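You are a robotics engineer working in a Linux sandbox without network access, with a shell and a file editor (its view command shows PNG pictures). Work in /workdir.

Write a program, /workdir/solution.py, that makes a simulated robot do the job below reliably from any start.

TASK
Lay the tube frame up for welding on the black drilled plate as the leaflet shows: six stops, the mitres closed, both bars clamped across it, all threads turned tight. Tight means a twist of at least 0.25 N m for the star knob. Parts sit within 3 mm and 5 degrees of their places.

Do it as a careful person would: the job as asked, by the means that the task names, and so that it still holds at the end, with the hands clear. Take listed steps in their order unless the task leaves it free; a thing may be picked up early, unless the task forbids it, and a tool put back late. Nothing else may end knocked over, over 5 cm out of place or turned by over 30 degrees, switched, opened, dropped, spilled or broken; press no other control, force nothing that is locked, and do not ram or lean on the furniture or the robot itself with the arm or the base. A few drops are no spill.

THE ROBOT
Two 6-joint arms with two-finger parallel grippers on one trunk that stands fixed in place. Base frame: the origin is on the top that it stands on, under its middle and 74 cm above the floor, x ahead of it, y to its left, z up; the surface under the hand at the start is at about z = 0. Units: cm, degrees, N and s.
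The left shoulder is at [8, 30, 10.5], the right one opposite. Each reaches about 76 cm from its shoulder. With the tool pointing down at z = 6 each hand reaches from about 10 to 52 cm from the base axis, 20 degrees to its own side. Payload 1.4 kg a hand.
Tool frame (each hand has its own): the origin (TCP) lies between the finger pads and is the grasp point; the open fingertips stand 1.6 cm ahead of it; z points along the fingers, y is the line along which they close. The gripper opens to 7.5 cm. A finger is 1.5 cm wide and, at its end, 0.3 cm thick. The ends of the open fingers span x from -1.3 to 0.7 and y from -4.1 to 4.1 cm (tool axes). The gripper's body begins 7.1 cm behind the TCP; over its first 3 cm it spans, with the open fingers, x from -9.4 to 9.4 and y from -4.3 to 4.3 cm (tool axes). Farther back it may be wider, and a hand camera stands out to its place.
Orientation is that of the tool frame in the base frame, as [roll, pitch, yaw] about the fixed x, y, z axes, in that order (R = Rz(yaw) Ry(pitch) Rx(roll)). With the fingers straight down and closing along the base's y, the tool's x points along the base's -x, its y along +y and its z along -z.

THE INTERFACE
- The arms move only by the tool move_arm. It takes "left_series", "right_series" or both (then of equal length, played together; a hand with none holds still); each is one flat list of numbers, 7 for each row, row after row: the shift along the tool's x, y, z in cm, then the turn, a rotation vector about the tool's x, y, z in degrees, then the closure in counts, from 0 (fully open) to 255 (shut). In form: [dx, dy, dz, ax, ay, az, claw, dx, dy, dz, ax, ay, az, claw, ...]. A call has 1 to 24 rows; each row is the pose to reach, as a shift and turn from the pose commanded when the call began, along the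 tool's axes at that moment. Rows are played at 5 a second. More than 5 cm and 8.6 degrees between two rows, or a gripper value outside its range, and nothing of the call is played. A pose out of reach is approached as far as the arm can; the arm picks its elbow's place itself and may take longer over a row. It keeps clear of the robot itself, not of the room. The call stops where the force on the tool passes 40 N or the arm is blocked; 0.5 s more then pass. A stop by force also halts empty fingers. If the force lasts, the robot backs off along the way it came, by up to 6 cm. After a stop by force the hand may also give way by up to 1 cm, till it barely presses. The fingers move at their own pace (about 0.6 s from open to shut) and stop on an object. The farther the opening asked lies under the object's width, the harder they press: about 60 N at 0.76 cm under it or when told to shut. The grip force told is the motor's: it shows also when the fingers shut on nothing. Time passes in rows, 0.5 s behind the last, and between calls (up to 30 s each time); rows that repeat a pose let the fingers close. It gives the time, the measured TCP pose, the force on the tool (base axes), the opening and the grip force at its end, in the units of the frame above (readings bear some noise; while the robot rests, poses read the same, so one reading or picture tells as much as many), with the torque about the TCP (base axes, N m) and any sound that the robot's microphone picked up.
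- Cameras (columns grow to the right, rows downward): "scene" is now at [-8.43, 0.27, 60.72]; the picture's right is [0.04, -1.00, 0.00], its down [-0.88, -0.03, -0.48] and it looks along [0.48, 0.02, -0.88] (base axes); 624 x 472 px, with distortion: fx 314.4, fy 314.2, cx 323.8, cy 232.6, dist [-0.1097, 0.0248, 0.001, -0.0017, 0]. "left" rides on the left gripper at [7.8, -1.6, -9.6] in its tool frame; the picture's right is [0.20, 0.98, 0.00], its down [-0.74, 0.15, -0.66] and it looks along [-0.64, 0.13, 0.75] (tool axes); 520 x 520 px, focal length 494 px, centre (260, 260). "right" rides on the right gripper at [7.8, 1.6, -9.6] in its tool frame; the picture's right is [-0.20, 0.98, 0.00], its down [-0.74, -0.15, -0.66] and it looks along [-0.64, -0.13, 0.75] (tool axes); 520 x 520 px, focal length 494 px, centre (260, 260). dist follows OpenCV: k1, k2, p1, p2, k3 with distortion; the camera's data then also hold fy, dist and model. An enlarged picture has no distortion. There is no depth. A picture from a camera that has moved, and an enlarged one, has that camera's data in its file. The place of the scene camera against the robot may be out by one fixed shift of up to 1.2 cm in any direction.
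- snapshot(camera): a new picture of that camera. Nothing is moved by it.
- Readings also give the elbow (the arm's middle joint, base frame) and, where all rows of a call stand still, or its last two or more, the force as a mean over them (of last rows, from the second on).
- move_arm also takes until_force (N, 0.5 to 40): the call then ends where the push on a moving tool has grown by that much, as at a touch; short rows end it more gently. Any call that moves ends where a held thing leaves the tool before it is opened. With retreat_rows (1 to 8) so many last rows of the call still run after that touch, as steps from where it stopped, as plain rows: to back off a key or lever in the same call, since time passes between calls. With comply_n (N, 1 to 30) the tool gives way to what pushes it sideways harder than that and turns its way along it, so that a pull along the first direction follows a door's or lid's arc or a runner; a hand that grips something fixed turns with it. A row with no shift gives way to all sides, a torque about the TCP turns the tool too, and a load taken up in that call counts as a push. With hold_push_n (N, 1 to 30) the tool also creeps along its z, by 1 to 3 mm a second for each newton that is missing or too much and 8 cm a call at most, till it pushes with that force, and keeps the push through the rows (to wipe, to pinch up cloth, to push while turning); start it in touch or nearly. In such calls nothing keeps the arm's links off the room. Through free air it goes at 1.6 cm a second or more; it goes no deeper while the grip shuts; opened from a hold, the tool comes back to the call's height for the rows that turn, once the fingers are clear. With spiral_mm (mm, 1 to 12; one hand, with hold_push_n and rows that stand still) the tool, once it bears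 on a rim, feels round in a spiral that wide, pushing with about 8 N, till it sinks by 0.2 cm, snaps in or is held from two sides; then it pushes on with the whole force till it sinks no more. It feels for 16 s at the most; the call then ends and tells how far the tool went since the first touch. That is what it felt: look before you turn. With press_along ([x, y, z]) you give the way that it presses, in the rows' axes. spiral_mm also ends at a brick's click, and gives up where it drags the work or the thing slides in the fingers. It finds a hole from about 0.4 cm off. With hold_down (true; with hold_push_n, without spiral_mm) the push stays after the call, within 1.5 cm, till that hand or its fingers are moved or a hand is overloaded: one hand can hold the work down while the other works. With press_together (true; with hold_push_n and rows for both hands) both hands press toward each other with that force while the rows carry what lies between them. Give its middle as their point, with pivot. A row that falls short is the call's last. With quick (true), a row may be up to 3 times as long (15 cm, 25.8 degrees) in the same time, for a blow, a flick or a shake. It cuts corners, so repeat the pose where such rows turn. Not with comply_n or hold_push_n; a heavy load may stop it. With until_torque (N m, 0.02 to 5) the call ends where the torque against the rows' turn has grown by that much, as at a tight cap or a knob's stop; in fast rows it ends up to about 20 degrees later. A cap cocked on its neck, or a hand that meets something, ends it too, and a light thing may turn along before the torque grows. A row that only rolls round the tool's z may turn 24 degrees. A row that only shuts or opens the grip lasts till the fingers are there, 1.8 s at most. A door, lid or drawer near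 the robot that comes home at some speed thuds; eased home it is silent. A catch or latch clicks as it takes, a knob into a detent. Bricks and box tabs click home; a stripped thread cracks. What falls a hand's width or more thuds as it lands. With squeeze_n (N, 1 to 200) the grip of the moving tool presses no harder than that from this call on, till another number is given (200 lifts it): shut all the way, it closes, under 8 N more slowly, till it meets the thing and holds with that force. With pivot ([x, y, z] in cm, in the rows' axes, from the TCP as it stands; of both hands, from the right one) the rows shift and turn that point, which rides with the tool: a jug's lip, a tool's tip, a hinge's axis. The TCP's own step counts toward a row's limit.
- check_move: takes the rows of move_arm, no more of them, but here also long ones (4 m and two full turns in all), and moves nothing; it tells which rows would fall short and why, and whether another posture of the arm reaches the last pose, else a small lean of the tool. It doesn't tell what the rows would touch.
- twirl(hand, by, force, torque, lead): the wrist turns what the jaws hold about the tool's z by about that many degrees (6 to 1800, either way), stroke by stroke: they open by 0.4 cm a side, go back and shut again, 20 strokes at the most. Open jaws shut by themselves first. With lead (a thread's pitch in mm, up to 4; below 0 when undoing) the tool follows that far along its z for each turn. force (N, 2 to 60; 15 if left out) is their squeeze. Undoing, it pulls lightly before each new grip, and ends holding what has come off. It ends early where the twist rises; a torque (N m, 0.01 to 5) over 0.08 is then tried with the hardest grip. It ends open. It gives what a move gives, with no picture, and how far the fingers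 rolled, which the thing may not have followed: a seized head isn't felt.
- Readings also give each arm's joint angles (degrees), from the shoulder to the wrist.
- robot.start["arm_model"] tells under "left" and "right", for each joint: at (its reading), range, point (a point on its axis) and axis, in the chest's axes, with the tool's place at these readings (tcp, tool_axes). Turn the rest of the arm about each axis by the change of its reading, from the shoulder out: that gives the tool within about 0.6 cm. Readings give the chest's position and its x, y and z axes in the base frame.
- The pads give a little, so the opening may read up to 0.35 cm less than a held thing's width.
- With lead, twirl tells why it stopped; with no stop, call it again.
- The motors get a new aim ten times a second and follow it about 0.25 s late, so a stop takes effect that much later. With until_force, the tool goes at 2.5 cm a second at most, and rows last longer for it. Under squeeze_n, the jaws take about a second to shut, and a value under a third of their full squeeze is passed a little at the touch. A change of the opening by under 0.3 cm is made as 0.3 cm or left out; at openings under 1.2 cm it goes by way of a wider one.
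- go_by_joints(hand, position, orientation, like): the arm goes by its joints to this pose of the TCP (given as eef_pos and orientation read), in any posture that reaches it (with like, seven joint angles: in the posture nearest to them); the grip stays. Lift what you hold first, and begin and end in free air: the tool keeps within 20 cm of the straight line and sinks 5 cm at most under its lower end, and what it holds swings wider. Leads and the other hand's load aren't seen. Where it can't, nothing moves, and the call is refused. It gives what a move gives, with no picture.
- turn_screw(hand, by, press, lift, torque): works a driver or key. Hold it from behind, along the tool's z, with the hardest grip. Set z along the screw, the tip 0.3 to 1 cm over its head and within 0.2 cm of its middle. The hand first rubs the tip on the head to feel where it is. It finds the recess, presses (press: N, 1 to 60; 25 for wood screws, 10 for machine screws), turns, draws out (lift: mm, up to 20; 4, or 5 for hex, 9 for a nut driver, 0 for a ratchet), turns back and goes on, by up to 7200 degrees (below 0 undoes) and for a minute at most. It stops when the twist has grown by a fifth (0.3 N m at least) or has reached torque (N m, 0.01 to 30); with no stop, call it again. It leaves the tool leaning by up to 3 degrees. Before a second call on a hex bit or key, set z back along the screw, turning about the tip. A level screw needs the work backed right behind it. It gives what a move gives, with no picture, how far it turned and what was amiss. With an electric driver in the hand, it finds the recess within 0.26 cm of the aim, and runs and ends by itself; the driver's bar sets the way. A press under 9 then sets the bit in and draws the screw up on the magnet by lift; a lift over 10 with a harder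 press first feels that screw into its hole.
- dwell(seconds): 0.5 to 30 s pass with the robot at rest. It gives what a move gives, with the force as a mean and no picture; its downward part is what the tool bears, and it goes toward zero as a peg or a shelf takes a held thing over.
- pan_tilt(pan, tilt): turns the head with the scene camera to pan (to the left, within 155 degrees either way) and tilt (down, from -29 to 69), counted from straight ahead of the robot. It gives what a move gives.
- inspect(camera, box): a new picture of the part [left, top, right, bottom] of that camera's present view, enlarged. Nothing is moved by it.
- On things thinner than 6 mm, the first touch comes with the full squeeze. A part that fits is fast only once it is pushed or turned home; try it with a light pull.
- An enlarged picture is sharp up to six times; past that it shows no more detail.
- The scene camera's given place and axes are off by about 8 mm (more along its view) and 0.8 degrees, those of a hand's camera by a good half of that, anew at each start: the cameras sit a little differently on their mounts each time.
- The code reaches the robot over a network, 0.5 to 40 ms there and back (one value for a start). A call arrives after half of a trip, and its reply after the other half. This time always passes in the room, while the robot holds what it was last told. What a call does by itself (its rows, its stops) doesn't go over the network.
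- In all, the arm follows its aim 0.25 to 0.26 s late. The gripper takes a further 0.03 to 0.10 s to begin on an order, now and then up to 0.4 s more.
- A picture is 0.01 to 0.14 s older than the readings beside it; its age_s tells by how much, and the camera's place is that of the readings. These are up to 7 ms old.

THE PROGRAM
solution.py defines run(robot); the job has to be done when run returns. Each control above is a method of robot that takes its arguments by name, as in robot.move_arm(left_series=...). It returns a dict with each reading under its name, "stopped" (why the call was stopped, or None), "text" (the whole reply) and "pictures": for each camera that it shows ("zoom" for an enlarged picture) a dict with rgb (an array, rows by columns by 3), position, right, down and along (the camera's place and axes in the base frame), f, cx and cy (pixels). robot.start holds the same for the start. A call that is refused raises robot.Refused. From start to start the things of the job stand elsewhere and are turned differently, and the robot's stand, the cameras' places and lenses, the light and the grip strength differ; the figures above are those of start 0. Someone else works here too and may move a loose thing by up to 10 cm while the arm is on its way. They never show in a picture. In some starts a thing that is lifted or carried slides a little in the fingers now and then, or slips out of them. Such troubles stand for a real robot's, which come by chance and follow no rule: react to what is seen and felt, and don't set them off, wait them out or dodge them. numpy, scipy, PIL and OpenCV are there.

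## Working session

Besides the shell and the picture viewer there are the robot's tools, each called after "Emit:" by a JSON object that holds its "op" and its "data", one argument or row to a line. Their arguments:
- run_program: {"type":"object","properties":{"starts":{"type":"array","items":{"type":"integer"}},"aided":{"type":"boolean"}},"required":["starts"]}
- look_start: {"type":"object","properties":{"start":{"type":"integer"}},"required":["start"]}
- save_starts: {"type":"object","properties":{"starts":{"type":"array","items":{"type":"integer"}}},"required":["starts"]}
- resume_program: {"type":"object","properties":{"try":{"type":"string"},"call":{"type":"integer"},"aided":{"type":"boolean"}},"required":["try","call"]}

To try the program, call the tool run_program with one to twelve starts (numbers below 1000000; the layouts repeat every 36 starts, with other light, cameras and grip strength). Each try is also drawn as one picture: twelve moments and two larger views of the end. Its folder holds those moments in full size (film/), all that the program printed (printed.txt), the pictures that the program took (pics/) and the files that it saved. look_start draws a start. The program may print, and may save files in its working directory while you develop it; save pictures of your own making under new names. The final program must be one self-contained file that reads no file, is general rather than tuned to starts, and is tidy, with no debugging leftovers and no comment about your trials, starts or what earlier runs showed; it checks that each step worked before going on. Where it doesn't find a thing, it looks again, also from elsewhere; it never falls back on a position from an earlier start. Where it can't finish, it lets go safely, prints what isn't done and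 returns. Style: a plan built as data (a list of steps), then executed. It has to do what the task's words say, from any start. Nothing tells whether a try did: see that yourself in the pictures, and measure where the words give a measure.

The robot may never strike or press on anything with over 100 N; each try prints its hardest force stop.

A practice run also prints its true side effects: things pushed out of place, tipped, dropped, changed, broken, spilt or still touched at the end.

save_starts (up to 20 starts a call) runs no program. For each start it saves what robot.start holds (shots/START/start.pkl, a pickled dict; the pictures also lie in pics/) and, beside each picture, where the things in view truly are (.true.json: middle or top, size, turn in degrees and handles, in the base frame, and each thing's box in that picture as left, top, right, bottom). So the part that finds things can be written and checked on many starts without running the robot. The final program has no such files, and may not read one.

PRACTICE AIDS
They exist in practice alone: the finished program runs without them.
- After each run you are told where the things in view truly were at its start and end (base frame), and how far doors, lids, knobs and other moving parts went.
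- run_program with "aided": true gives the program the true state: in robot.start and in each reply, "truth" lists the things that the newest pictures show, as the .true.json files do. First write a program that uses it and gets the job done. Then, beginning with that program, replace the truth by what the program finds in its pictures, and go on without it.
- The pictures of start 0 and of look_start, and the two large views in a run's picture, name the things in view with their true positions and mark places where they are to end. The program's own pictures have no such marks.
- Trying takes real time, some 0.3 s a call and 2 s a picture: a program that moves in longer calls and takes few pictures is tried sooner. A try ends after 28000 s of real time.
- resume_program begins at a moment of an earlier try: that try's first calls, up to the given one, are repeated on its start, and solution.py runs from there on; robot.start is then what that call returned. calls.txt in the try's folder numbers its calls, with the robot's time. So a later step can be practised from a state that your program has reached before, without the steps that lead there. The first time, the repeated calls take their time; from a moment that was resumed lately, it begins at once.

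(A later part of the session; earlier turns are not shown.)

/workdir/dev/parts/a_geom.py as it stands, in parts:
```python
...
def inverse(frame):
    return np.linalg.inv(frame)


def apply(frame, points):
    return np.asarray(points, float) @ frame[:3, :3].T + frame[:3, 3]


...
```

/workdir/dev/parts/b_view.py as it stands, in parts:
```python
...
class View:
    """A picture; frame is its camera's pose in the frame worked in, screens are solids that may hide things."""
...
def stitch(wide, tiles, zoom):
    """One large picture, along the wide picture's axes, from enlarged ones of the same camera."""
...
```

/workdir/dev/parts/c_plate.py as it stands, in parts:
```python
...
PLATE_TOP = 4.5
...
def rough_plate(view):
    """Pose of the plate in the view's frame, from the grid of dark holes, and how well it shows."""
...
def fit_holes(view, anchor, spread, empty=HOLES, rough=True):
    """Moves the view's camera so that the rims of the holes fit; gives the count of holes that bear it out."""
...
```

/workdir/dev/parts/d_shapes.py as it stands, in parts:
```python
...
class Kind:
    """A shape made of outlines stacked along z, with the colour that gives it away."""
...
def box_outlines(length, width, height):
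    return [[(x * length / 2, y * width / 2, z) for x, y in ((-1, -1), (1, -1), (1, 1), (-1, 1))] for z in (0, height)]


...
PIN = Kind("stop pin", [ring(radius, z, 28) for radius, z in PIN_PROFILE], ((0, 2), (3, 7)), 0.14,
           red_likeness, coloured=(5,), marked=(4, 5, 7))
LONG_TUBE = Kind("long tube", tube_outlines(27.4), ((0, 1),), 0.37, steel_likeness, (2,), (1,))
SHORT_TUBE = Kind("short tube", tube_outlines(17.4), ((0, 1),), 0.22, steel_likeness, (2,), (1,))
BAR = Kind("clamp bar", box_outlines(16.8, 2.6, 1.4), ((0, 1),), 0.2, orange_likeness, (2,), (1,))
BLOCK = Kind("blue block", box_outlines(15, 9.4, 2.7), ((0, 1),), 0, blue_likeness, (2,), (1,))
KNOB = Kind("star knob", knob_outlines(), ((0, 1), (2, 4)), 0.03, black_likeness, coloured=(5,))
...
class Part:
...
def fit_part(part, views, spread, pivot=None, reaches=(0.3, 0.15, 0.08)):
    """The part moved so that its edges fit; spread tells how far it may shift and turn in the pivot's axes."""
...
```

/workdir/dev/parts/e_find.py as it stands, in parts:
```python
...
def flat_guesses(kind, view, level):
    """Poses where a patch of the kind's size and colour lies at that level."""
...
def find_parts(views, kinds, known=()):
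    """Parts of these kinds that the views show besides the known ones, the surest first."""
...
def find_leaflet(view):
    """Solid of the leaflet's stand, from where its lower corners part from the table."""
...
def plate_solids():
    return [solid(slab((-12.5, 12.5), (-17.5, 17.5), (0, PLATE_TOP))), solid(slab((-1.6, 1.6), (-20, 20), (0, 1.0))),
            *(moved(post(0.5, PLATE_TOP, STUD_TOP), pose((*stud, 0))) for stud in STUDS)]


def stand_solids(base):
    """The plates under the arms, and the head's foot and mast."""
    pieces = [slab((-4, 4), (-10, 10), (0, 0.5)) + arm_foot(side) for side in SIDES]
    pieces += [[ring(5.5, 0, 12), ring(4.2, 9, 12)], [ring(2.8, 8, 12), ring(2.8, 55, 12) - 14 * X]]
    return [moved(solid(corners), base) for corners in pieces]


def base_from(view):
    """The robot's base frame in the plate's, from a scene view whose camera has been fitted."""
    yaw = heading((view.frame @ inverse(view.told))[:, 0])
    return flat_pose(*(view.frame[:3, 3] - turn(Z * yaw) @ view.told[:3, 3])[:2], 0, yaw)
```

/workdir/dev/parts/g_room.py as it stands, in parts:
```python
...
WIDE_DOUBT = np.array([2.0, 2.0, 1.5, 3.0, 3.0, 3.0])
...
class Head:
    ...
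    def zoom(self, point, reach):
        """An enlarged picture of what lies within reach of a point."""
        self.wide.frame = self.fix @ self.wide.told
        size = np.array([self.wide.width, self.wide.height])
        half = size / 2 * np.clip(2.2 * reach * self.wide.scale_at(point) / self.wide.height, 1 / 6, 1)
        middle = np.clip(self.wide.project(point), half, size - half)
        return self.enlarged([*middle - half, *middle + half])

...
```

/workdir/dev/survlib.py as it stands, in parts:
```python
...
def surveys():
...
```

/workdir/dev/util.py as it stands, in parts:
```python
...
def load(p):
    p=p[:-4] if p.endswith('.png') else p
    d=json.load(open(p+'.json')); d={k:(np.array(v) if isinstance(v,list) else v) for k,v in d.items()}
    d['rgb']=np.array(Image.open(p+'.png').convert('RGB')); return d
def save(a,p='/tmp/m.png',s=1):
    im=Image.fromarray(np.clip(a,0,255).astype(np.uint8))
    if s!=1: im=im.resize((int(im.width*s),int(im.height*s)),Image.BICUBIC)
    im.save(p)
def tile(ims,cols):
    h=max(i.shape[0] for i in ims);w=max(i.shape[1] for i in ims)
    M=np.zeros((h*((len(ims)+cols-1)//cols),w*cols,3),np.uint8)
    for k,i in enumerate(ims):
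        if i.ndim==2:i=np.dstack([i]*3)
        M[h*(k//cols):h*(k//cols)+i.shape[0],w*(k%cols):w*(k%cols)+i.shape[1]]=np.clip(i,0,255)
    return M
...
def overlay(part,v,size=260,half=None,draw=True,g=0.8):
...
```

```bash
cd /workdir/dev; cat util.py lib.py survlib.py mock.py plantest.py plan2.py | cut -c1-260; ls ../runs/021_start0/pics | tail -60 | tr '\n' ' '; sed -n 1,200p ../runs/021_start0/trace.txt | cut -c1-170 | grep -n -A70 "carry short" | head -130
```

```text
import numpy as np, json, cv2, pickle, glob
from PIL import Image
np.set_printoptions(precision=3,suppress=True,linewidth=170)
def load(p):
    p=p[:-4] if p.endswith('.png') else p
    d=json.load(open(p+'.json')); d={k:(np.array(v) if isinstance(v,list) else v) for k,v in d.items()}
    d['rgb']=np.array(Image.open(p+'.png').convert('RGB')); return d
def save(a,p='/tmp/m.png',s=1):
    im=Image.fromarray(np.clip(a,0,255).astype(np.uint8))
    if s!=1: im=im.resize((int(im.width*s),int(im.height*s)),Image.BICUBIC)
    im.save(p)
def tile(ims,cols):
    h=max(i.shape[0] for i in ims);w=max(i.shape[1] for i in ims)
    M=np.zeros((h*((len(ims)+cols-1)//cols),w*cols,3),np.uint8)
    for k,i in enumerate(ims):
        if i.ndim==2:i=np.dstack([i]*3)
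        M[h*(k//cols):h*(k//cols)+i.shape[0],w*(k%cols):w*(k%cols)+i.shape[1]]=np.clip(i,0,255)
    return M
def gridview(v,frame,half,z,den=60,gamma=0.7):
    import lib
    g=lib.level_grid((-half[0],-half[1]),half,z,den); im=lib.sample(v.rgb.astype(np.float32),v.project(lib.apply(frame,g)))
    im=(255*(im/255)**gamma).astype(np.uint8).copy()
    for x in np.arange(-int(half[0]),half[0],0.5):
        for y in np.arange(-int(half[1]),half[1],0.5):
            cv2.circle(im,(int((y+half[1])*den),int((x+half[0])*den)),2 if (x%1==0 and y%1==0) else 1,(0,255,0) if x==0 or y==0 else (0,0,255),-1)
    return im
def overlay(part,v,size=260,half=None,draw=True,g=0.8):
    import lib
    s=v.scale_at(part.middle); h=half or max(part.kind.size)*0.62+0.3; z=size/(2*h*s); c=v.project(part.middle)
    M=np.array([[z,0,size/2-z*c[0]],[0,z,size/2-z*c[1]]]); im=cv2.warpAffine(v.rgb,M,(size,size),flags=cv2.INTER_CUBIC); im=(255*(im/255)**g).astype(np.uint8)
    if draw:
        _,px,n,_=lib.visible_edges(part,v)
        for p in px*z+M[:,2]: cv2.circle(im,(int(p[0]*16),int(p[1]*16)),10,(0,255,0),-1,cv2.LINE_AA,4)
        cv2.putText(im,f'{part.support:.2f} {part.colour:.2f} {part.seen:.2f}',(3,14),0,0.45,(255,255,0),1)
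    return im
def plot(series,w=520,h=260,title='',lines=True):
    im=np.full((h,w,3),255,np.uint8); xs=np.concatenate([np.asarray(s[0],float) for s in series]); ys=np.concatenate([np.asarray(s[1],float) for s in series])
    x0,x1,y0,y1=xs.min(),xs.max()+1e-9,ys.min(),ys.max()+1e-9
    f=lambda x,y:(int(10+(x-x0)/(x1-x0)*(w-20)),int(h-10-(y-y0)/(y1-y0)*(h-30)))
    cv2.line(im,f(x0,0),f(x1,0),(200,200,200)); cv2.line(im,f(0,y0),f(0,y1),(200,200,200))
    for (x,y),c in zip(series,[(200,0,0),(0,0,220),(0,150,0),(0,0,0)]):
        P=[f(a,b) for a,b in zip(x,y)]
        for p in P: cv2.circle(im,p,2,c,-1)
        if lines:
            for p,q in zip(P,P[1:]): cv2.line(im,p,q,c,1,cv2.LINE_AA)
    cv2.putText(im,f'{title} x {x0:.2f}..{x1:.2f} y {y0:.2f}..{y1:.2f}',(5,14),0,0.45,(0,0,0),1); return im
import glob
for _f in sorted(glob.glob('/workdir/dev/parts/*.py')):
    exec(compile(open(_f).read(),_f,'exec'))
from util import *
from lib import *
def surveys():
    out={}
    for s,(b,f,vs,t,n) in pickle.load(open('/tmp/surv.pkl','rb')).items():
        views=[]
        for d in vs:
            r,dn,a,p=d['told'][:3].T
            v=View(dict(rgb=d['rgb'],f=d['focal'][0],cx=d['centre'][0]+.5,cy=d['centre'][1]+.5,right=r,down=dn,along=a,position=p)); v.frame=d['frame']; v.q=d['q']; views.append(v)
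        yield s,b,f,views,t
from lib import *
import lib
class Fake:
    """kinematic stand-in without pictures"""
    class Refused(Exception): pass
    def __init__(s,start):
        s.start=start; s.r={k:v for k,v in start.items()}; s.T={side:pose(start[side+'_eef_pos'],Rotation.from_euler('xyz',start[side+'_orientation'],degrees=True).as_matrix()) for side in SIDES}; s.rows=0
    def out(s,side):
        s.r=dict(s.r); s.r[side+'_eef_pos']=s.T[side][:3,3].tolist(); s.r[side+'_orientation']=Rotation.from_matrix(s.T[side][:3,:3]).as_euler('xyz',degrees=True).tolist(); q=joints_for(side,s.T[side]); g=SIDES[side]; s.r[side+'_joint angles']=[-g*q[0],q[1],0,
    def go_by_joints(s,hand,position,orientation): return s.out(hand)
    def move_arm(s,left_series=None,right_series=None,**kw):
        side='left' if left_series else 'right'; rows=np.reshape(left_series or right_series,(-1,7)); assert len(rows)<=24; s.rows+=len(rows)
        P=[np.eye(4)]+[nudge(r) for r in rows]
        for a,b in zip(P,P[1:]):
            d,an=gap(a,b); assert d<5 and an<8.6,(d,an)
        s.T[side]=s.T[side]@P[-1]; s.r[side+'_opening']=7.5*(1-rows[-1,6]/255); return s.out(side)
import sys,time; sys.path.insert(0,'/workdir/dev')
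from lib import *
from mock import Fake
K={'stop pin':PIN,'star knob':KNOB,'long mitred tube':LONG_TUBE,'short mitred tube':SHORT_TUBE,'orange clamp bar':BAR}
SL={PIN:[flat_pose(x,y,2.2,0) for x,y in ((-10,-10),(-10,10),(10,-10),(10,10),(0,-15),(0,15))],LONG_TUBE:[flat_pose(7.45*s,0,4.4,90*s) for s in (-1,1)],SHORT_TUBE:[flat_pose(0,12.45*s,4.4,90+90*s) for s in (-1,1)],BAR:[flat_pose(0,5*s,6.9,0) for s in (-1,1)],K
def bench_for(s):
    st=pickle.load(open(f'/workdir/shots/{s}/start.pkl','rb')); rb=Fake(st); v=View(st['pictures']['scene']); P,_=rough_plate(v); v.frame=inverse(P)@v.told; fit_holes(v,4.4*Z,WIDE_DOUBT)
    b=Bench.__new__(Bench); b.robot=rb; b.base=base_from(v); b.placed={}; b.arms={side:Arm(rb,side,b.base) for side in SIDES}
    b.fixtures=plate_solids()+stand_solids(b.base)+[find_leaflet(v)]; b.loose=[Part(BLOCK,flat_pose(-4.5,-26.4,0,0))]; seen=[]
    for cam in ('scene','left','right'):
        for t in json.load(open(f'/workdir/shots/{s}/pics/000_{cam}.true.json'))['things']:
            if t['name'] in K and t['centre'] not in seen:
                seen.append(t['centre']); k=K[t['name']]; F=flat_pose(*t['centre'][:2],0,t['yaw']+90*(k is BAR))
                if k is PIN and t['tilt']>60: F=flat_pose(*t['centre'][:2],1.2,t['yaw'])@hinge(1,90)@pose((0,0,-2.7))
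                b.loose.append(Part(k,b.base@F))
    for a in b.arms.values(): a.q=PARKED*(SIDES[a.side],1,1,1,1,1)
    return b
if __name__=='__main__':
  for s in map(int,sys.argv[1:]):
    b=bench_for(s); t0=time.time(); print('start',s,'plate',inverse(b.base)[:2,3].round(0))
    for k,slots in SL.items():
        parts=[p for p in b.loose if p.kind is k]; line=f' {k.name[:6]}'
        pl={side:[place_reach(b,a,Part(k,S),S) for S in slots] for side,a in b.arms.items()}
        line+=' slots '+' '.join('/'.join(f"{min(99,(pl[side][i].cost+HANDLING[k].costs).min()):.0f}".replace('99','-') for side in SIDES) for i in range(len(slots)))+' parts '
        for p in parts:
            pk={side:pick_reach(b,a,p) for side,a in b.arms.items()}
            line+='/'.join(f"{min(99,(pk[side].cost+HANDLING[k].costs).min()):.0f}".replace('99','-') for side in SIDES)+':'+''.join('y' if min(carry_of(b.arms[side],p,pk[side],pl[side][i]).cost for side in SIDES)<99 else '.' for i,S in enumerate(slots))+' '
        print(line)
        b.loose=[p for p in b.loose if p.kind is not k]
        for i,S in enumerate(slots): b.placed[k.name,i]=Part(k,S)
    print(round(time.time()-t0))
from plantest import *
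import lib
for s in map(int,sys.argv[1:]):
    b=bench_for(s); b.failures=[]; print('start',s)
    for k in SLOTS:
        line=''; t0=time.time()
        for n in range(12):
            if not any(p.kind is k for p in b.loose): break
            try: c=plan_carry(b,k)
            except Setback as e: line+=' FAIL'; break
            line+=f" {c.arm.side[0]}{c.cost:.0f}"+('' if c.number is not None else f"@{c.slot[:3,3].round()}")
            c.part.frame=c.slot
            if c.number is not None: b.loose.remove(c.part); b.placed[k,c.number]=c.part
        print(' ',k.name,line,round(time.time()-t0))
378_zoom.json 378_zoom.png 379_zoom.json 379_zoom.png 382_left.json 382_left.png 385_left.json 385_left.png 390_left.json 390_left.png 392_left.json 392_left.png 400_left.json 400_left.png 402_left.json 402_left.png 404_left.json 404_left.png 417_left.json 417_left.png 419_left.json 419_left.png 421_left.json 421_left.png 441_left.json 441_left.png 449_left.json 449_left.png 450_zoom.json 450_zoom.png 451_zoom.json 451_zoom.png 460_right.json 460_right.png 463_right.json 463_right.png 469_right.json 469_right.png 471_right.json 471_right.png 478_right.json 478_right.png 479_zoom.json 479_zoom.png 480_zoom.json 480_zoom.png 484_right.json 484_right.png 487_right.json 487_right.png 491_right.json 491_right.png 493_right.json 493_right.png 499_right.json 499_right.png 500_zoom.json 500_zoom.png 501_zoom.json 501_zoom.png 62:carry short tube left 1 11.46 [ 7.33 42.77 -0.01] [ 0.   12.45  4.5 ] [ 29.  21. 101.  40.  -6. -22.] [-25.  -2. 118.  47.  10.  25.] 4.50
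63-refind short  m0.73 s0.95 c0.93 v0.53 #35 [ 0.19  0.03 -0.15]
64-refind short  m0.77 s0.97 c0.96 v0.62 #36 [0.12 0.04 0.09]
65-miss [-0.23  0.08 -0.04 -0.08 -0.02 -0.16]
66-grip 2.46 59.70
67-holes 2 [ 0.08 -0.13 -0.06 -0.42 -0.15 -0.14]
68-load short  m0.69 s0.96 c1.00 v0.37 #37 [ 0.03 -0.03 -0.12 -0.24 -0.01  0.21]
69-holes 2 [ 0.12 -0.07  0.03 -0.33 -0.27 -0.19]
70-load short  m0.67 s0.96 c1.00 v0.37 #38 [ 0.01 -0.   -0.01 -0.1   0.11  0.04]
71-aim [ 0.09  0.05 -0.12] [-0.01 -0.22 -0.02  0.04  0.04  0.18]
72-enter [ 0.05 -0.14  0.22] [2.7, -1.4, -1.6]
73-push 0.00 [ 0.09 -0.16  0.24] [ 0.21 -0.64  0.16]
74-push 0.30 [ 0.07 -0.15  0.08] [ 0.1  -0.28  0.2 ]
75-push 0.60 [ 0.08 -0.1  -0.01] [ 0.23 -0.04  0.09]
76-level [ 0.08 -0.17  0.15] [ 0.23 -0.16  0.06] [-0.7, -0.8, -1.2]
77-down [ 0.08  0.   -0.09] [-1.7, -0.3, 0.8]
78-holes 2 [ 0.03 -0.15  0.1  -0.54 -0.01 -0.02]
79-load short  m0.50 s0.90 c0.98 v0.21 #39 [ 0.    0.    0.    0.01 -0.3   0.02]
80-push 0.00 [-0.    0.09  0.07] [-0.31  0.01 -0.4 ]
81-push 0.30 [ 0.12 -0.13  0.06] [ 0.18 -0.2  -0.36]
82-measure short  m0.71 s0.99 c0.96 v0.38 #40 #41 #42 [-0.1  12.22  4.49] -179.43 0.71
83:carry short tube left 0 11.62 [-2.77 36.85 -0.04] [ -0.   -12.45   4.5 ] [ 29.  -3. 130.  38.  -8. -31.] [-56.  36.  67.  66.  18.  55.] 4.50
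84-refind short  m0.77 s1.00 c0.81 v0.51 #43 [ 0.29  0.09 -0.11]
85-refind short  m0.80 s0.98 c0.85 v0.70 #44 [ 0.08 -0.01  0.06]
86-miss [-0.19  0.12 -0.14 -0.12 -0.14 -0.2 ]
87-grip 2.46 59.80
88-holes 3 [-0.02 -0.05 -0.06  0.2   0.1   0.05]
89-load short  m0.70 s0.98 c0.90 v0.38 #45 [-0.02 -0.   -0.03  0.08  0.1   0.25]
90-holes 3 [ 0.04  0.    0.   -0.04 -0.   -0.01]
91-load short  m0.68 s0.96 c0.90 v0.36 #46 [ 0.02 -0.01 -0.02 -0.17 -0.04  0.09]
92-aim [ 0.03  0.05 -0.27] [ 0.04 -0.14 -0.33  0.23 -0.06 -0.21]
93-enter [0.37 0.16 0.01] [2.8, -2.6, -1.0]
94-push 0.00 [ 0.45  0.16 -0.02] [-0.46 -0.63 -0.21]
95-push 0.30 [0.37 0.12 0.04] [-0.45 -0.85 -0.27]
96-push 0.60 [0.37 0.11 0.03] [-0.32 -0.76 -0.32]
97-level [0.2  0.03 0.56] [ 0.1  -0.82 -0.15] [-1.3, 2.8, -1.3]
98-holes 3 [-0.01  0.02  0.1  -0.08  0.12 -0.04]
99-load short  m0.69 s0.98 c0.89 v0.35 #47 [ 0.05  0.01 -0.02 -0.03 -0.06 -0.11]
100-holes 3 [-0.01 -0.01 -0.   -0.03  0.05  0.06]
101-load short  m0.68 s0.96 c0.89 v0.36 #48 [-0.03 -0.    0.02  0.04  0.07  0.02]
102-aim [ 0.05 -0.22  0.24] [ 0.06 -0.32  0.29  0.03 -0.11 -0.26]
103-holes 3 [ 0.01 -0.04  0.02 -0.01  0.16  0.12]
104-load short  m0.71 s1.00 c0.89 v0.36 #49 [ 0.03 -0.01 -0.02 -0.05 -0.17  0.14]
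105-aim [ 0.02  0.16 -0.19] [-0.11 -0.37  0.18  0.09  0.1   0.08]
106-enter [0.23 0.15 0.3 ] [1.5, -1.7, -0.9]
107-push 0.00 [0.29 0.11 0.24] [-0.26 -0.69 -0.25]
108-push 0.30 [0.25 0.09 0.26] [-0.23 -0.7  -0.22]
109-push 0.60 [0.23 0.11 0.27] [-0.18 -0.87 -0.41]
110-push 0.90 [0.23 0.11 0.24] [-0.22 -0.86 -0.42]
111-push 1.20 [0.22 0.1  0.25] [-0.17 -0.81 -0.43]
112-push 1.50 [0.2  0.1  0.08] [-0.28 -0.69 -0.4 ]
113-push 1.80 [0.2  0.1  0.09] [-0.35 -0.64 -0.34]
114-push 2.10 [0.2  0.09 0.06] [-0.52 -0.55 -0.25]
115-push 2.40 [0.2  0.07 0.11] [-0.45 -0.65 -0.28]
116-level [0.15 0.08 0.66] [ 0.24 -0.75 -0.19] [-0.8, 1.5, -1.8]
117-holes 3 [ 0.06  0.04  0.08  0.    0.1  -0.  ]
118-load short  m0.70 s0.98 c0.90 v0.36 #50 [-0.02  0.    0.02  0.05  0.12 -0.18]
119-holes 3 [-0.   -0.06  0.03 -0.15  0.14  0.08]
120-load short  m0.68 s0.96 c0.92 v0.36 #51 [ 0.03 -0.   -0.01  0.05 -0.16  0.09]
121-aim [-0.12 -0.14  0.16] [-0.09 -0.41  0.57 -0.18  0.2   0.08]
122-holes 3 [ 0.01 -0.03 -0.03 -0.01 -0.    0.09]
123-load short  m0.69 s0.96 c0.93 v0.37 #52 [ 0.01 -0.   -0.01 -0.05 -0.05  0.06]
124-aim [-0.05  0.01 -0.  ] [-0.02 -0.32  0.36 -0.07 -0.07 -0.12]
125-enter [ 0.28  0.18 -0.15] [1.7, -1.7, -1.9]
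126-push 0.00 [ 0.32  0.15 -0.09] [-0.08 -0.47 -0.08]
127-push 0.30 [ 0.25  0.12 -0.11] [-0.13 -0.33 -0.15]
128-push 0.60 [ 0.22  0.09 -0.06] [-0.15 -0.45 -0.21]
129-push 0.90 [ 0.21  0.08 -0.07] [-0.23 -0.3  -0.09]
130-push 1.20 [ 0.22  0.1  -0.02] [-0.16 -0.29 -0.2 ]
131-push 1.50 [0.15 0.1  0.1 ] [-0.18 -0.19 -0.5 ]
132-push 1.80 [0.13 0.08 0.14] [ 0.11 -0.43 -0.59]
133-push 2.10 [0.12 0.07 0.12] [-0.03 -0.45 -0.51]
134-push 2.40 [0.09 0.05 0.12] [-0.03 -0.38 -0.27]
135-push 2.70 [0.1  0.05 0.11] [-0.23 -0.25 -0.28]
136-push 3.00 [0.09 0.02 0.13] [-0.17 -0.32 -0.14]
137-push 3.30 [0.08 0.03 0.08] [-0.13 -0.29 -0.14]
138-push 3.60 [0.08 0.04 0.05] [-0.19 -0.3  -0.13]
139-push 3.90 [0.07 0.05 0.  ] [-0.23 -0.27 -0.13]
140-push 4.20 [ 0.05  0.07 -0.07] [-0.29 -0.27 -0.07]
141-level [0.09 0.11 0.45] [ 0.21 -0.53  0.05] [1.5, -1.0, -0.5]
142-down [-0.05 -0.01 -0.07] [1.3, -2.8, 3.1]
143-holes 2 [-0.02 -0.02  0.    0.04  0.09  0.05]
144-load short  m0.66 s1.00 c1.00 v0.25 #53 [ 0.09 -0.01 -0.06 -0.22 -0.12  0.  ]
145-push 0.00 [-0.12 -0.17  0.1 ] [ 0.24 -0.09  0.1 ]
146-push 0.30 [-0.09 -0.14  0.08] [ 0.32 -0.01  0.21]
147-push 0.60 [-0.07 -0.13  0.11] [ 0.3  -0.06  0.17]
148-push 0.90 [-0.05 -0.02  0.09] [ 0.05  0.04 -0.02]
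149-measure short  m0.56 s1.00 c0.99 v0.24 #54 #55 #56 [ -0.04 -12.43   4.45] 0.02 0.22
150-carry clamp bar right 0 16.30 [ -9.01 -42.63  -0.03] [ 0. -5.  7.] [-12.  25. 108.  70.  -6.  13.] [ 81.  11. 107.  55. -26. 106.] 4.60
151-refind clamp  m0.63 s0.82 c0.96 v0.54 #57 [-0.11 -0.06  0.02]
152-refind clamp  m0.61 s0.84 c0.95 v0.39 #58 [ 0.19 -0.04 -0.12]
153-miss [-0.28 -0.01 -0.2   0.37  0.04 -0.18]
```

```bash
cd /workdir/dev; python3 - <<'E'
from util import *
d='/workdir/runs/021_start0/pics/'
ims=[np.array(Image.open(d+f).convert('RGB')) for f in ('450_zoom.png','451_zoom.png','500_zoom.png','501_zoom.png')]
print([i.shape for i in ims])
save(tile(ims,2))
E
```

```text
[(471, 624, 3), (471, 624, 3), (471, 624, 3), (471, 624, 3)]
```

View /tmp/m.png

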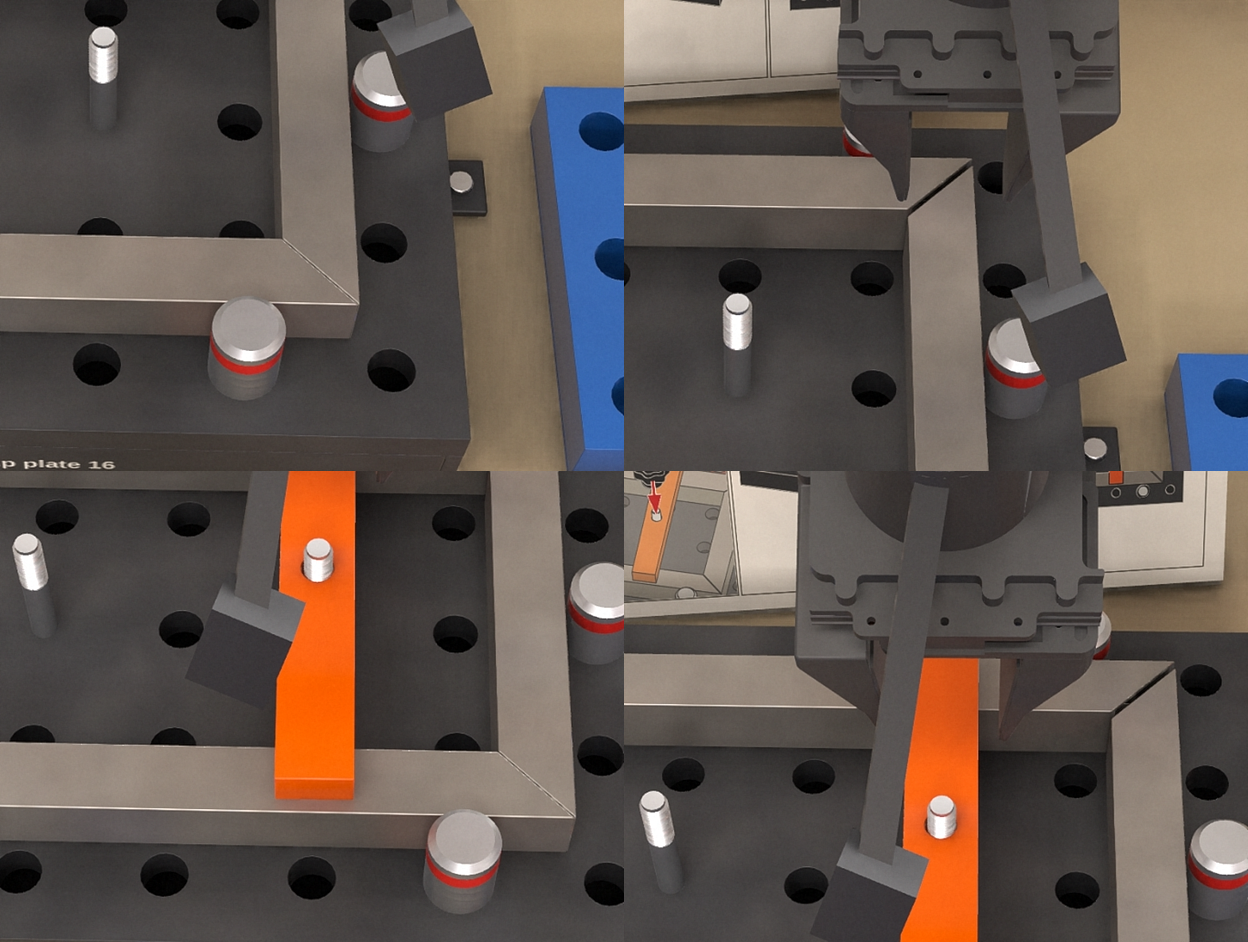

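```bash
cd /workdir/dev; python3 - <<'E'
from util import *
from lib import *
d='/workdir/runs/016_start0/pics/'
fs=sorted(glob.glob(d+'*zoom.png')); print([f[-12:-9] for f in fs][:40])
wide=View(load('/workdir/start0/pics/000_scene.png'))
tiles=[View(load(f)) for f in fs[12:24]]
v=stitch(wide,tiles,3); print(v.rgb.shape); save(v.rgb,s=0.55)
E
```

```text
[]
(1603, 2358, 3)
```

View /tmp/m.png

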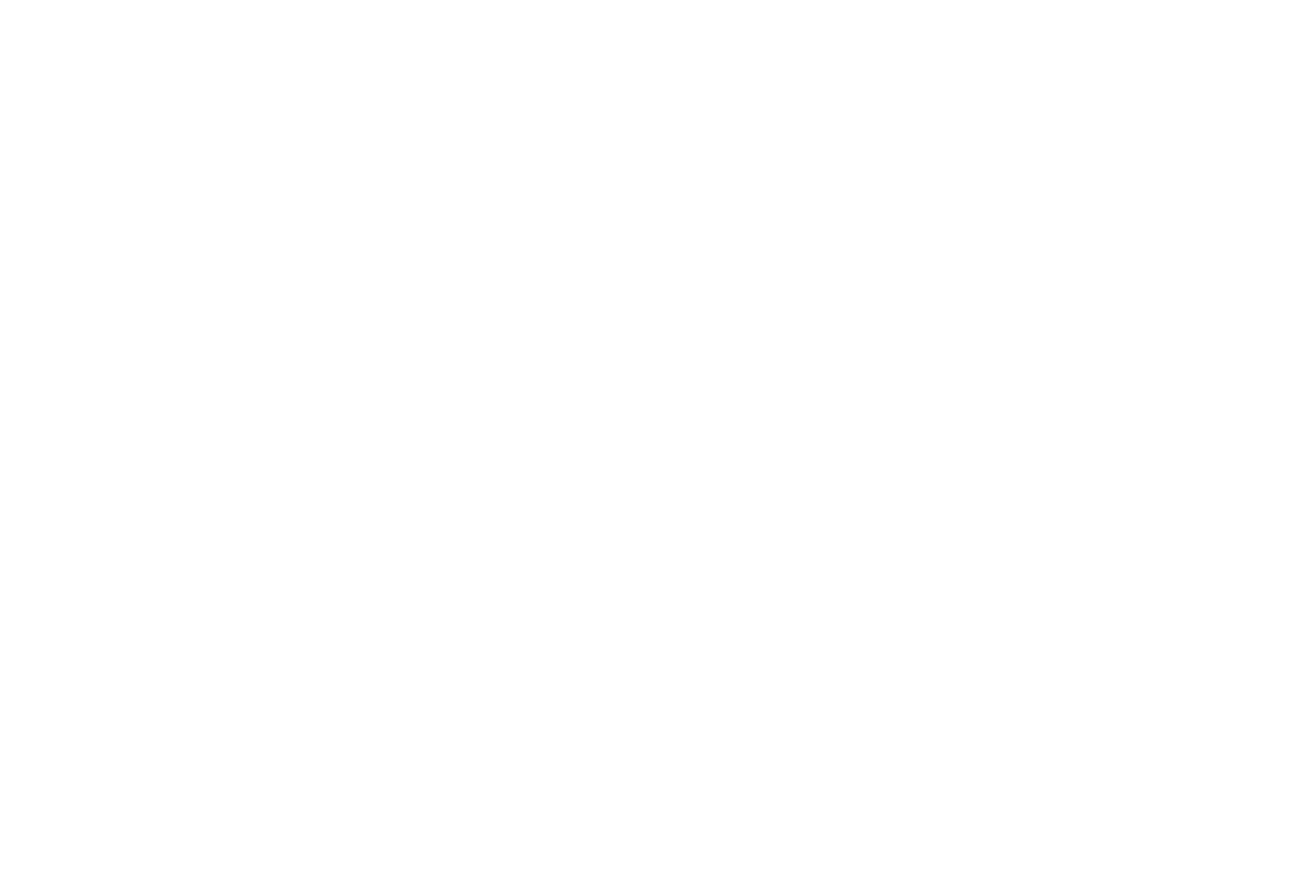

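```bash
cd /workdir/dev; for r in 012 013 014 015; do echo $r $(ls ../runs/${r}_start0/pics/*zoom.png 2>/dev/null | wc -l); done; python3 - <<'E'
from util import *
from lib import *
for r in ('015','014','013','012'):
    fs=sorted(glob.glob(f'/workdir/runs/{r}_start0/pics/*zoom.png'))
    if len(fs)>=24: break
print(r,[f[-12:-9] for f in fs][:40])
wide=View(load('/workdir/start0/pics/000_scene.png'))
tiles=[View(load(f)) for f in fs[12:24]]
v=stitch(wide,tiles,3); print(v.rgb.shape); save(v.rgb,s=0.55)
E
```

```text
012 24
013 12
014 24
015 24
015 ['001', '002', '003', '004', '005', '006', '007', '008', '009', '010', '011', '012', '024', '025', '026', '027', '028', '029', '030', '031', '033', '034', '035', '036']
(1603, 2358, 3)
```

View /tmp/m.png

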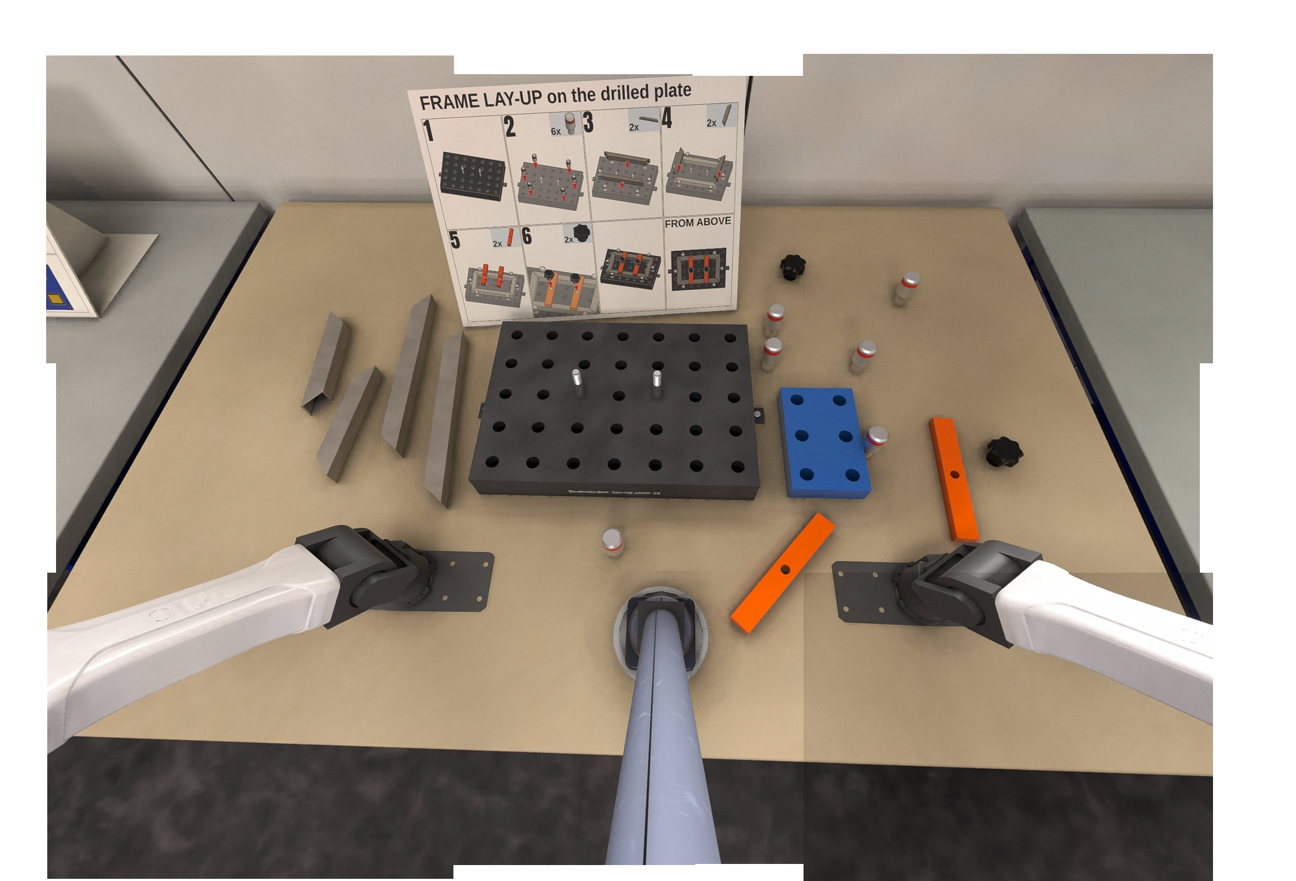

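```bash
cd /workdir/dev; cat > pano.py <<'E'
from util import *
from lib import *
def pano(run,k=1):
    d=sorted(glob.glob(f'/workdir/runs/{run}*'))[-1]
    fs=sorted(glob.glob(d+'/pics/*zoom.png')); wide=View(load(d+'/pics/000_scene.png')) if glob.glob(d+'/pics/000_scene.png') else View(load('/workdir/start0/pics/000_scene.png'))
    v=stitch(wide,[View(load(f)) for f in fs[12*k:12*k+12]],3); v.frame=inverse(rough_plate(wide)[0])@v.told
    print('holes',fit_holes(v,PLATE_TOP*Z,WIDE_DOUBT)); base=base_from(v); v.screens=plate_solids()+stand_solids(base)+[find_leaflet(v)]
    return v,base
E
python3 - <<'E'
from pano import *
import time
v,base=pano('015')
for k in (BAR,KNOB,LONG_TUBE,SHORT_TUBE,PIN,BLOCK):
    t=time.time()
    for p in find_parts([v],[k]): print(k.name,apply(inverse(base),p.middle).round(1),round(p.merit,2),round(p.support,2),round(p.colour,2),round(p.seen,2),round(p.ends,2))
    print(round(time.time()-t,1))
print([apply(inverse(base),f[:3,3]).round(1) for f in flat_guesses(BAR,v,0.)])
E
```

```text
holes 33
clamp bar [ 20.8 -36.5   0.6] 0.7 0.81 0.97 1.0 0.72
clamp bar [  8.1 -14.1   0.7] 0.43 0.63 0.96 1.0 0.39
1.2
star knob [ 56.6 -19.6   1.5] 0.79 0.79 0.98 1.0 1.0
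star knob [ 23.8 -43.1   1.5] 0.77 0.77 1.0 1.0 1.0
1.2
long tube [35.2 37.   1.2] 0.9 0.91 0.91 1.0 0.98
long tube [28.1 30.   1.2] 0.84 0.89 0.91 1.0 0.9
2.1
short tube [26.5 43.2  1.2] 0.89 0.93 0.85 1.0 0.92
short tube [36.6 49.2  1.2] 0.78 0.89 0.84 1.0 0.77
short tube [23.2 29.4  1.2] 0.6 0.82 0.95 1.0 0.48
short tube [30.2 36.6  1.2] 0.58 0.78 0.95 1.0 0.5
2.3
stop pin [ 38.1 -14.5   2.7] 0.81 0.81 0.99 1.0 1.0
stop pin [9.9 5.8 2.7] 0.79 0.79 0.83 1.0 1.0
stop pin [ 51.2 -35.9   2.7] 0.78 0.78 0.91 1.0 1.0
stop pin [ 44.2 -15.4   2.7] 0.77 0.77 0.93 1.0 1.0
stop pin [ 37.9 -27.2   2.7] 0.74 0.74 0.92 1.0 1.0
stop pin [ 24.3 -26.3   2.7] 0.68 0.68 0.88 1.0 1.0
2.8
blue block [ 25.1 -20.2   1.4] 0.82 0.82 0.9 1.0 1.0
1.4
[array([  8. , -14.1,   0. ]), array([ 20.5, -36. ,   0. ])]
```

```bash
cd /workdir/dev; python3 - <<'E'
from pano import *
v,base=pano('015')
ps=find_parts([v],[BAR])
save(tile([overlay(p,v,560) for p in ps],2))
E
```

```text
holes 33
```

View /tmp/m.png

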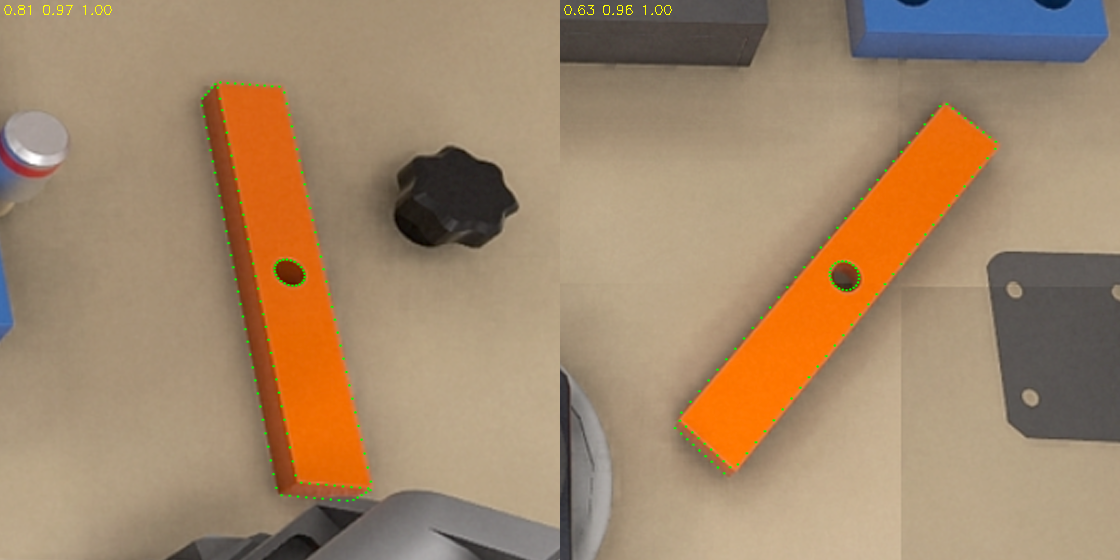

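```bash
cd /workdir/dev; grep "grip" ../runs/021_start0/trace.txt; python3 - <<'E'
import json,glob
seen={}
for s in range(18):
  for t in json.load(open(f'/workdir/shots/{s}/pics/000_scene.true.json'))['things']:
    seen.setdefault(t['name'],set()).add(tuple(t['size']))
for k,v in seen.items(): print(k,list(v)[:6])
print(json.load(open(f'/workdir/shots/0/pics/000_scene.true.json'))['things'][0])
E
python3 - <<'E'
import sys; sys.path.insert(0,'/workdir/dev')
from survlib import *
import lib
for w,h,l in ((2.6,1.4,16.8),(2.5,1.4,16.8),(2.4,1.4,16.8),(2.5,1.4,17),(2.5,1.3,17),(2.5,1.5,17),(2.6,1.4,17)):
    K=Kind('b',box_outlines(l,w,h),((0,1),),.2,orange_likeness,(2,),(1,)); out=[]
    for s,b,f,views,t in surveys():
        v=views[-1]
        if (s,) not in globals().setdefault('C',{}): C[s,]=[p for p in find_parts([v],[BAR]) if p.colour>.8][:2]
        out+=[fit_part(Part(K,p.frame),[v],(.5,.5,.03,.1,.1,5)).support for p in C[s,]]
    print(w,h,l,np.round(out,2),np.mean(out).round(3))
E
```

```text
grip 2.47 60.40
grip 2.48 59.80
grip 2.48 60.40
grip 2.46 59.70
grip 2.46 59.80
grip 2.55 59.80
grip 2.52 60.10
stop pin [(2.4, 2.4, 5.4)]
long mitred tube [(27.4, 2.5, 2.5)]
short mitred tube [(17.4, 2.5, 2.5)]
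orange clamp bar [(2.6, 16.8, 1.4)]
star knob [(4.0, 4.0, 3.0)]
frame leaflet [(42.0, 19.3, 26.5)]
yellow spatter cup [(5.0, 4.0, 3.4)]
{'name': 'stop pin', 'centre': [38.0, -14.8, 2.7], 'size': [2.4, 2.4, 5.4], 'yaw': -18.0, 'tilt': 0, 'foot_top_z': [0.0, 5.4], 'box': [391, 171, 404, 190]}
2.6 1.4 16.8 [1.   0.89 0.86 0.92 0.74] 0.883
2.5 1.4 16.8 [0.76 0.92 0.92 0.94 0.68] 0.845
2.4 1.4 16.8 [0.74 0.65 0.75 0.65 0.7 ] 0.695
2.5 1.4 17 [0.68 0.83 0.84 0.78 0.68] 0.763
2.5 1.3 17 [0.66 0.91 0.72 0.66 0.63] 0.716
2.5 1.5 17 [0.62 0.84 0.69 0.7  0.63] 0.697
2.6 1.4 17 [0.89 0.88 0.83 0.77 0.71] 0.817
```

```bash
cd /workdir/dev; python3 - <<'E'
import json,glob
from util import *
ims=[]
for s in range(18):
  for cam in ('scene','left','right'):
    for t in json.load(open(f'/workdir/shots/{s}/pics/000_{cam}.true.json'))['things']:
      if t['name'] not in ('stop pin','long mitred tube','short mitred tube','orange clamp bar','star knob','frame leaflet'): print(s,cam,t)
for s in range(18): ims.append(np.array(Image.open(f'/workdir/shots/{s}/pics/000_scene.png').convert('RGB'))[70:350,60:580])
save(tile(ims,3),s=0.95)
E
```

```text
12 scene {'name': 'yellow spatter cup', 'centre': [30.5, 67.5, 1.7], 'size': [5.0, 4.0, 3.4], 'yaw': -82.0, 'tilt': 0, 'foot_top_z': [0.0, 3.4], 'box': [-6, 288, -1, 305]}
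12 left {'name': 'yellow spatter cup', 'centre': [30.5, 67.5, 1.7], 'size': [5.0, 4.0, 3.4], 'yaw': -82.0, 'tilt': 0, 'foot_top_z': [0.0, 3.4]}
12 right {'name': 'yellow spatter cup', 'centre': [30.5, 67.5, 1.7], 'size': [5.0, 4.0, 3.4], 'yaw': -82.0, 'tilt': 0, 'foot_top_z': [0.0, 3.4]}
```

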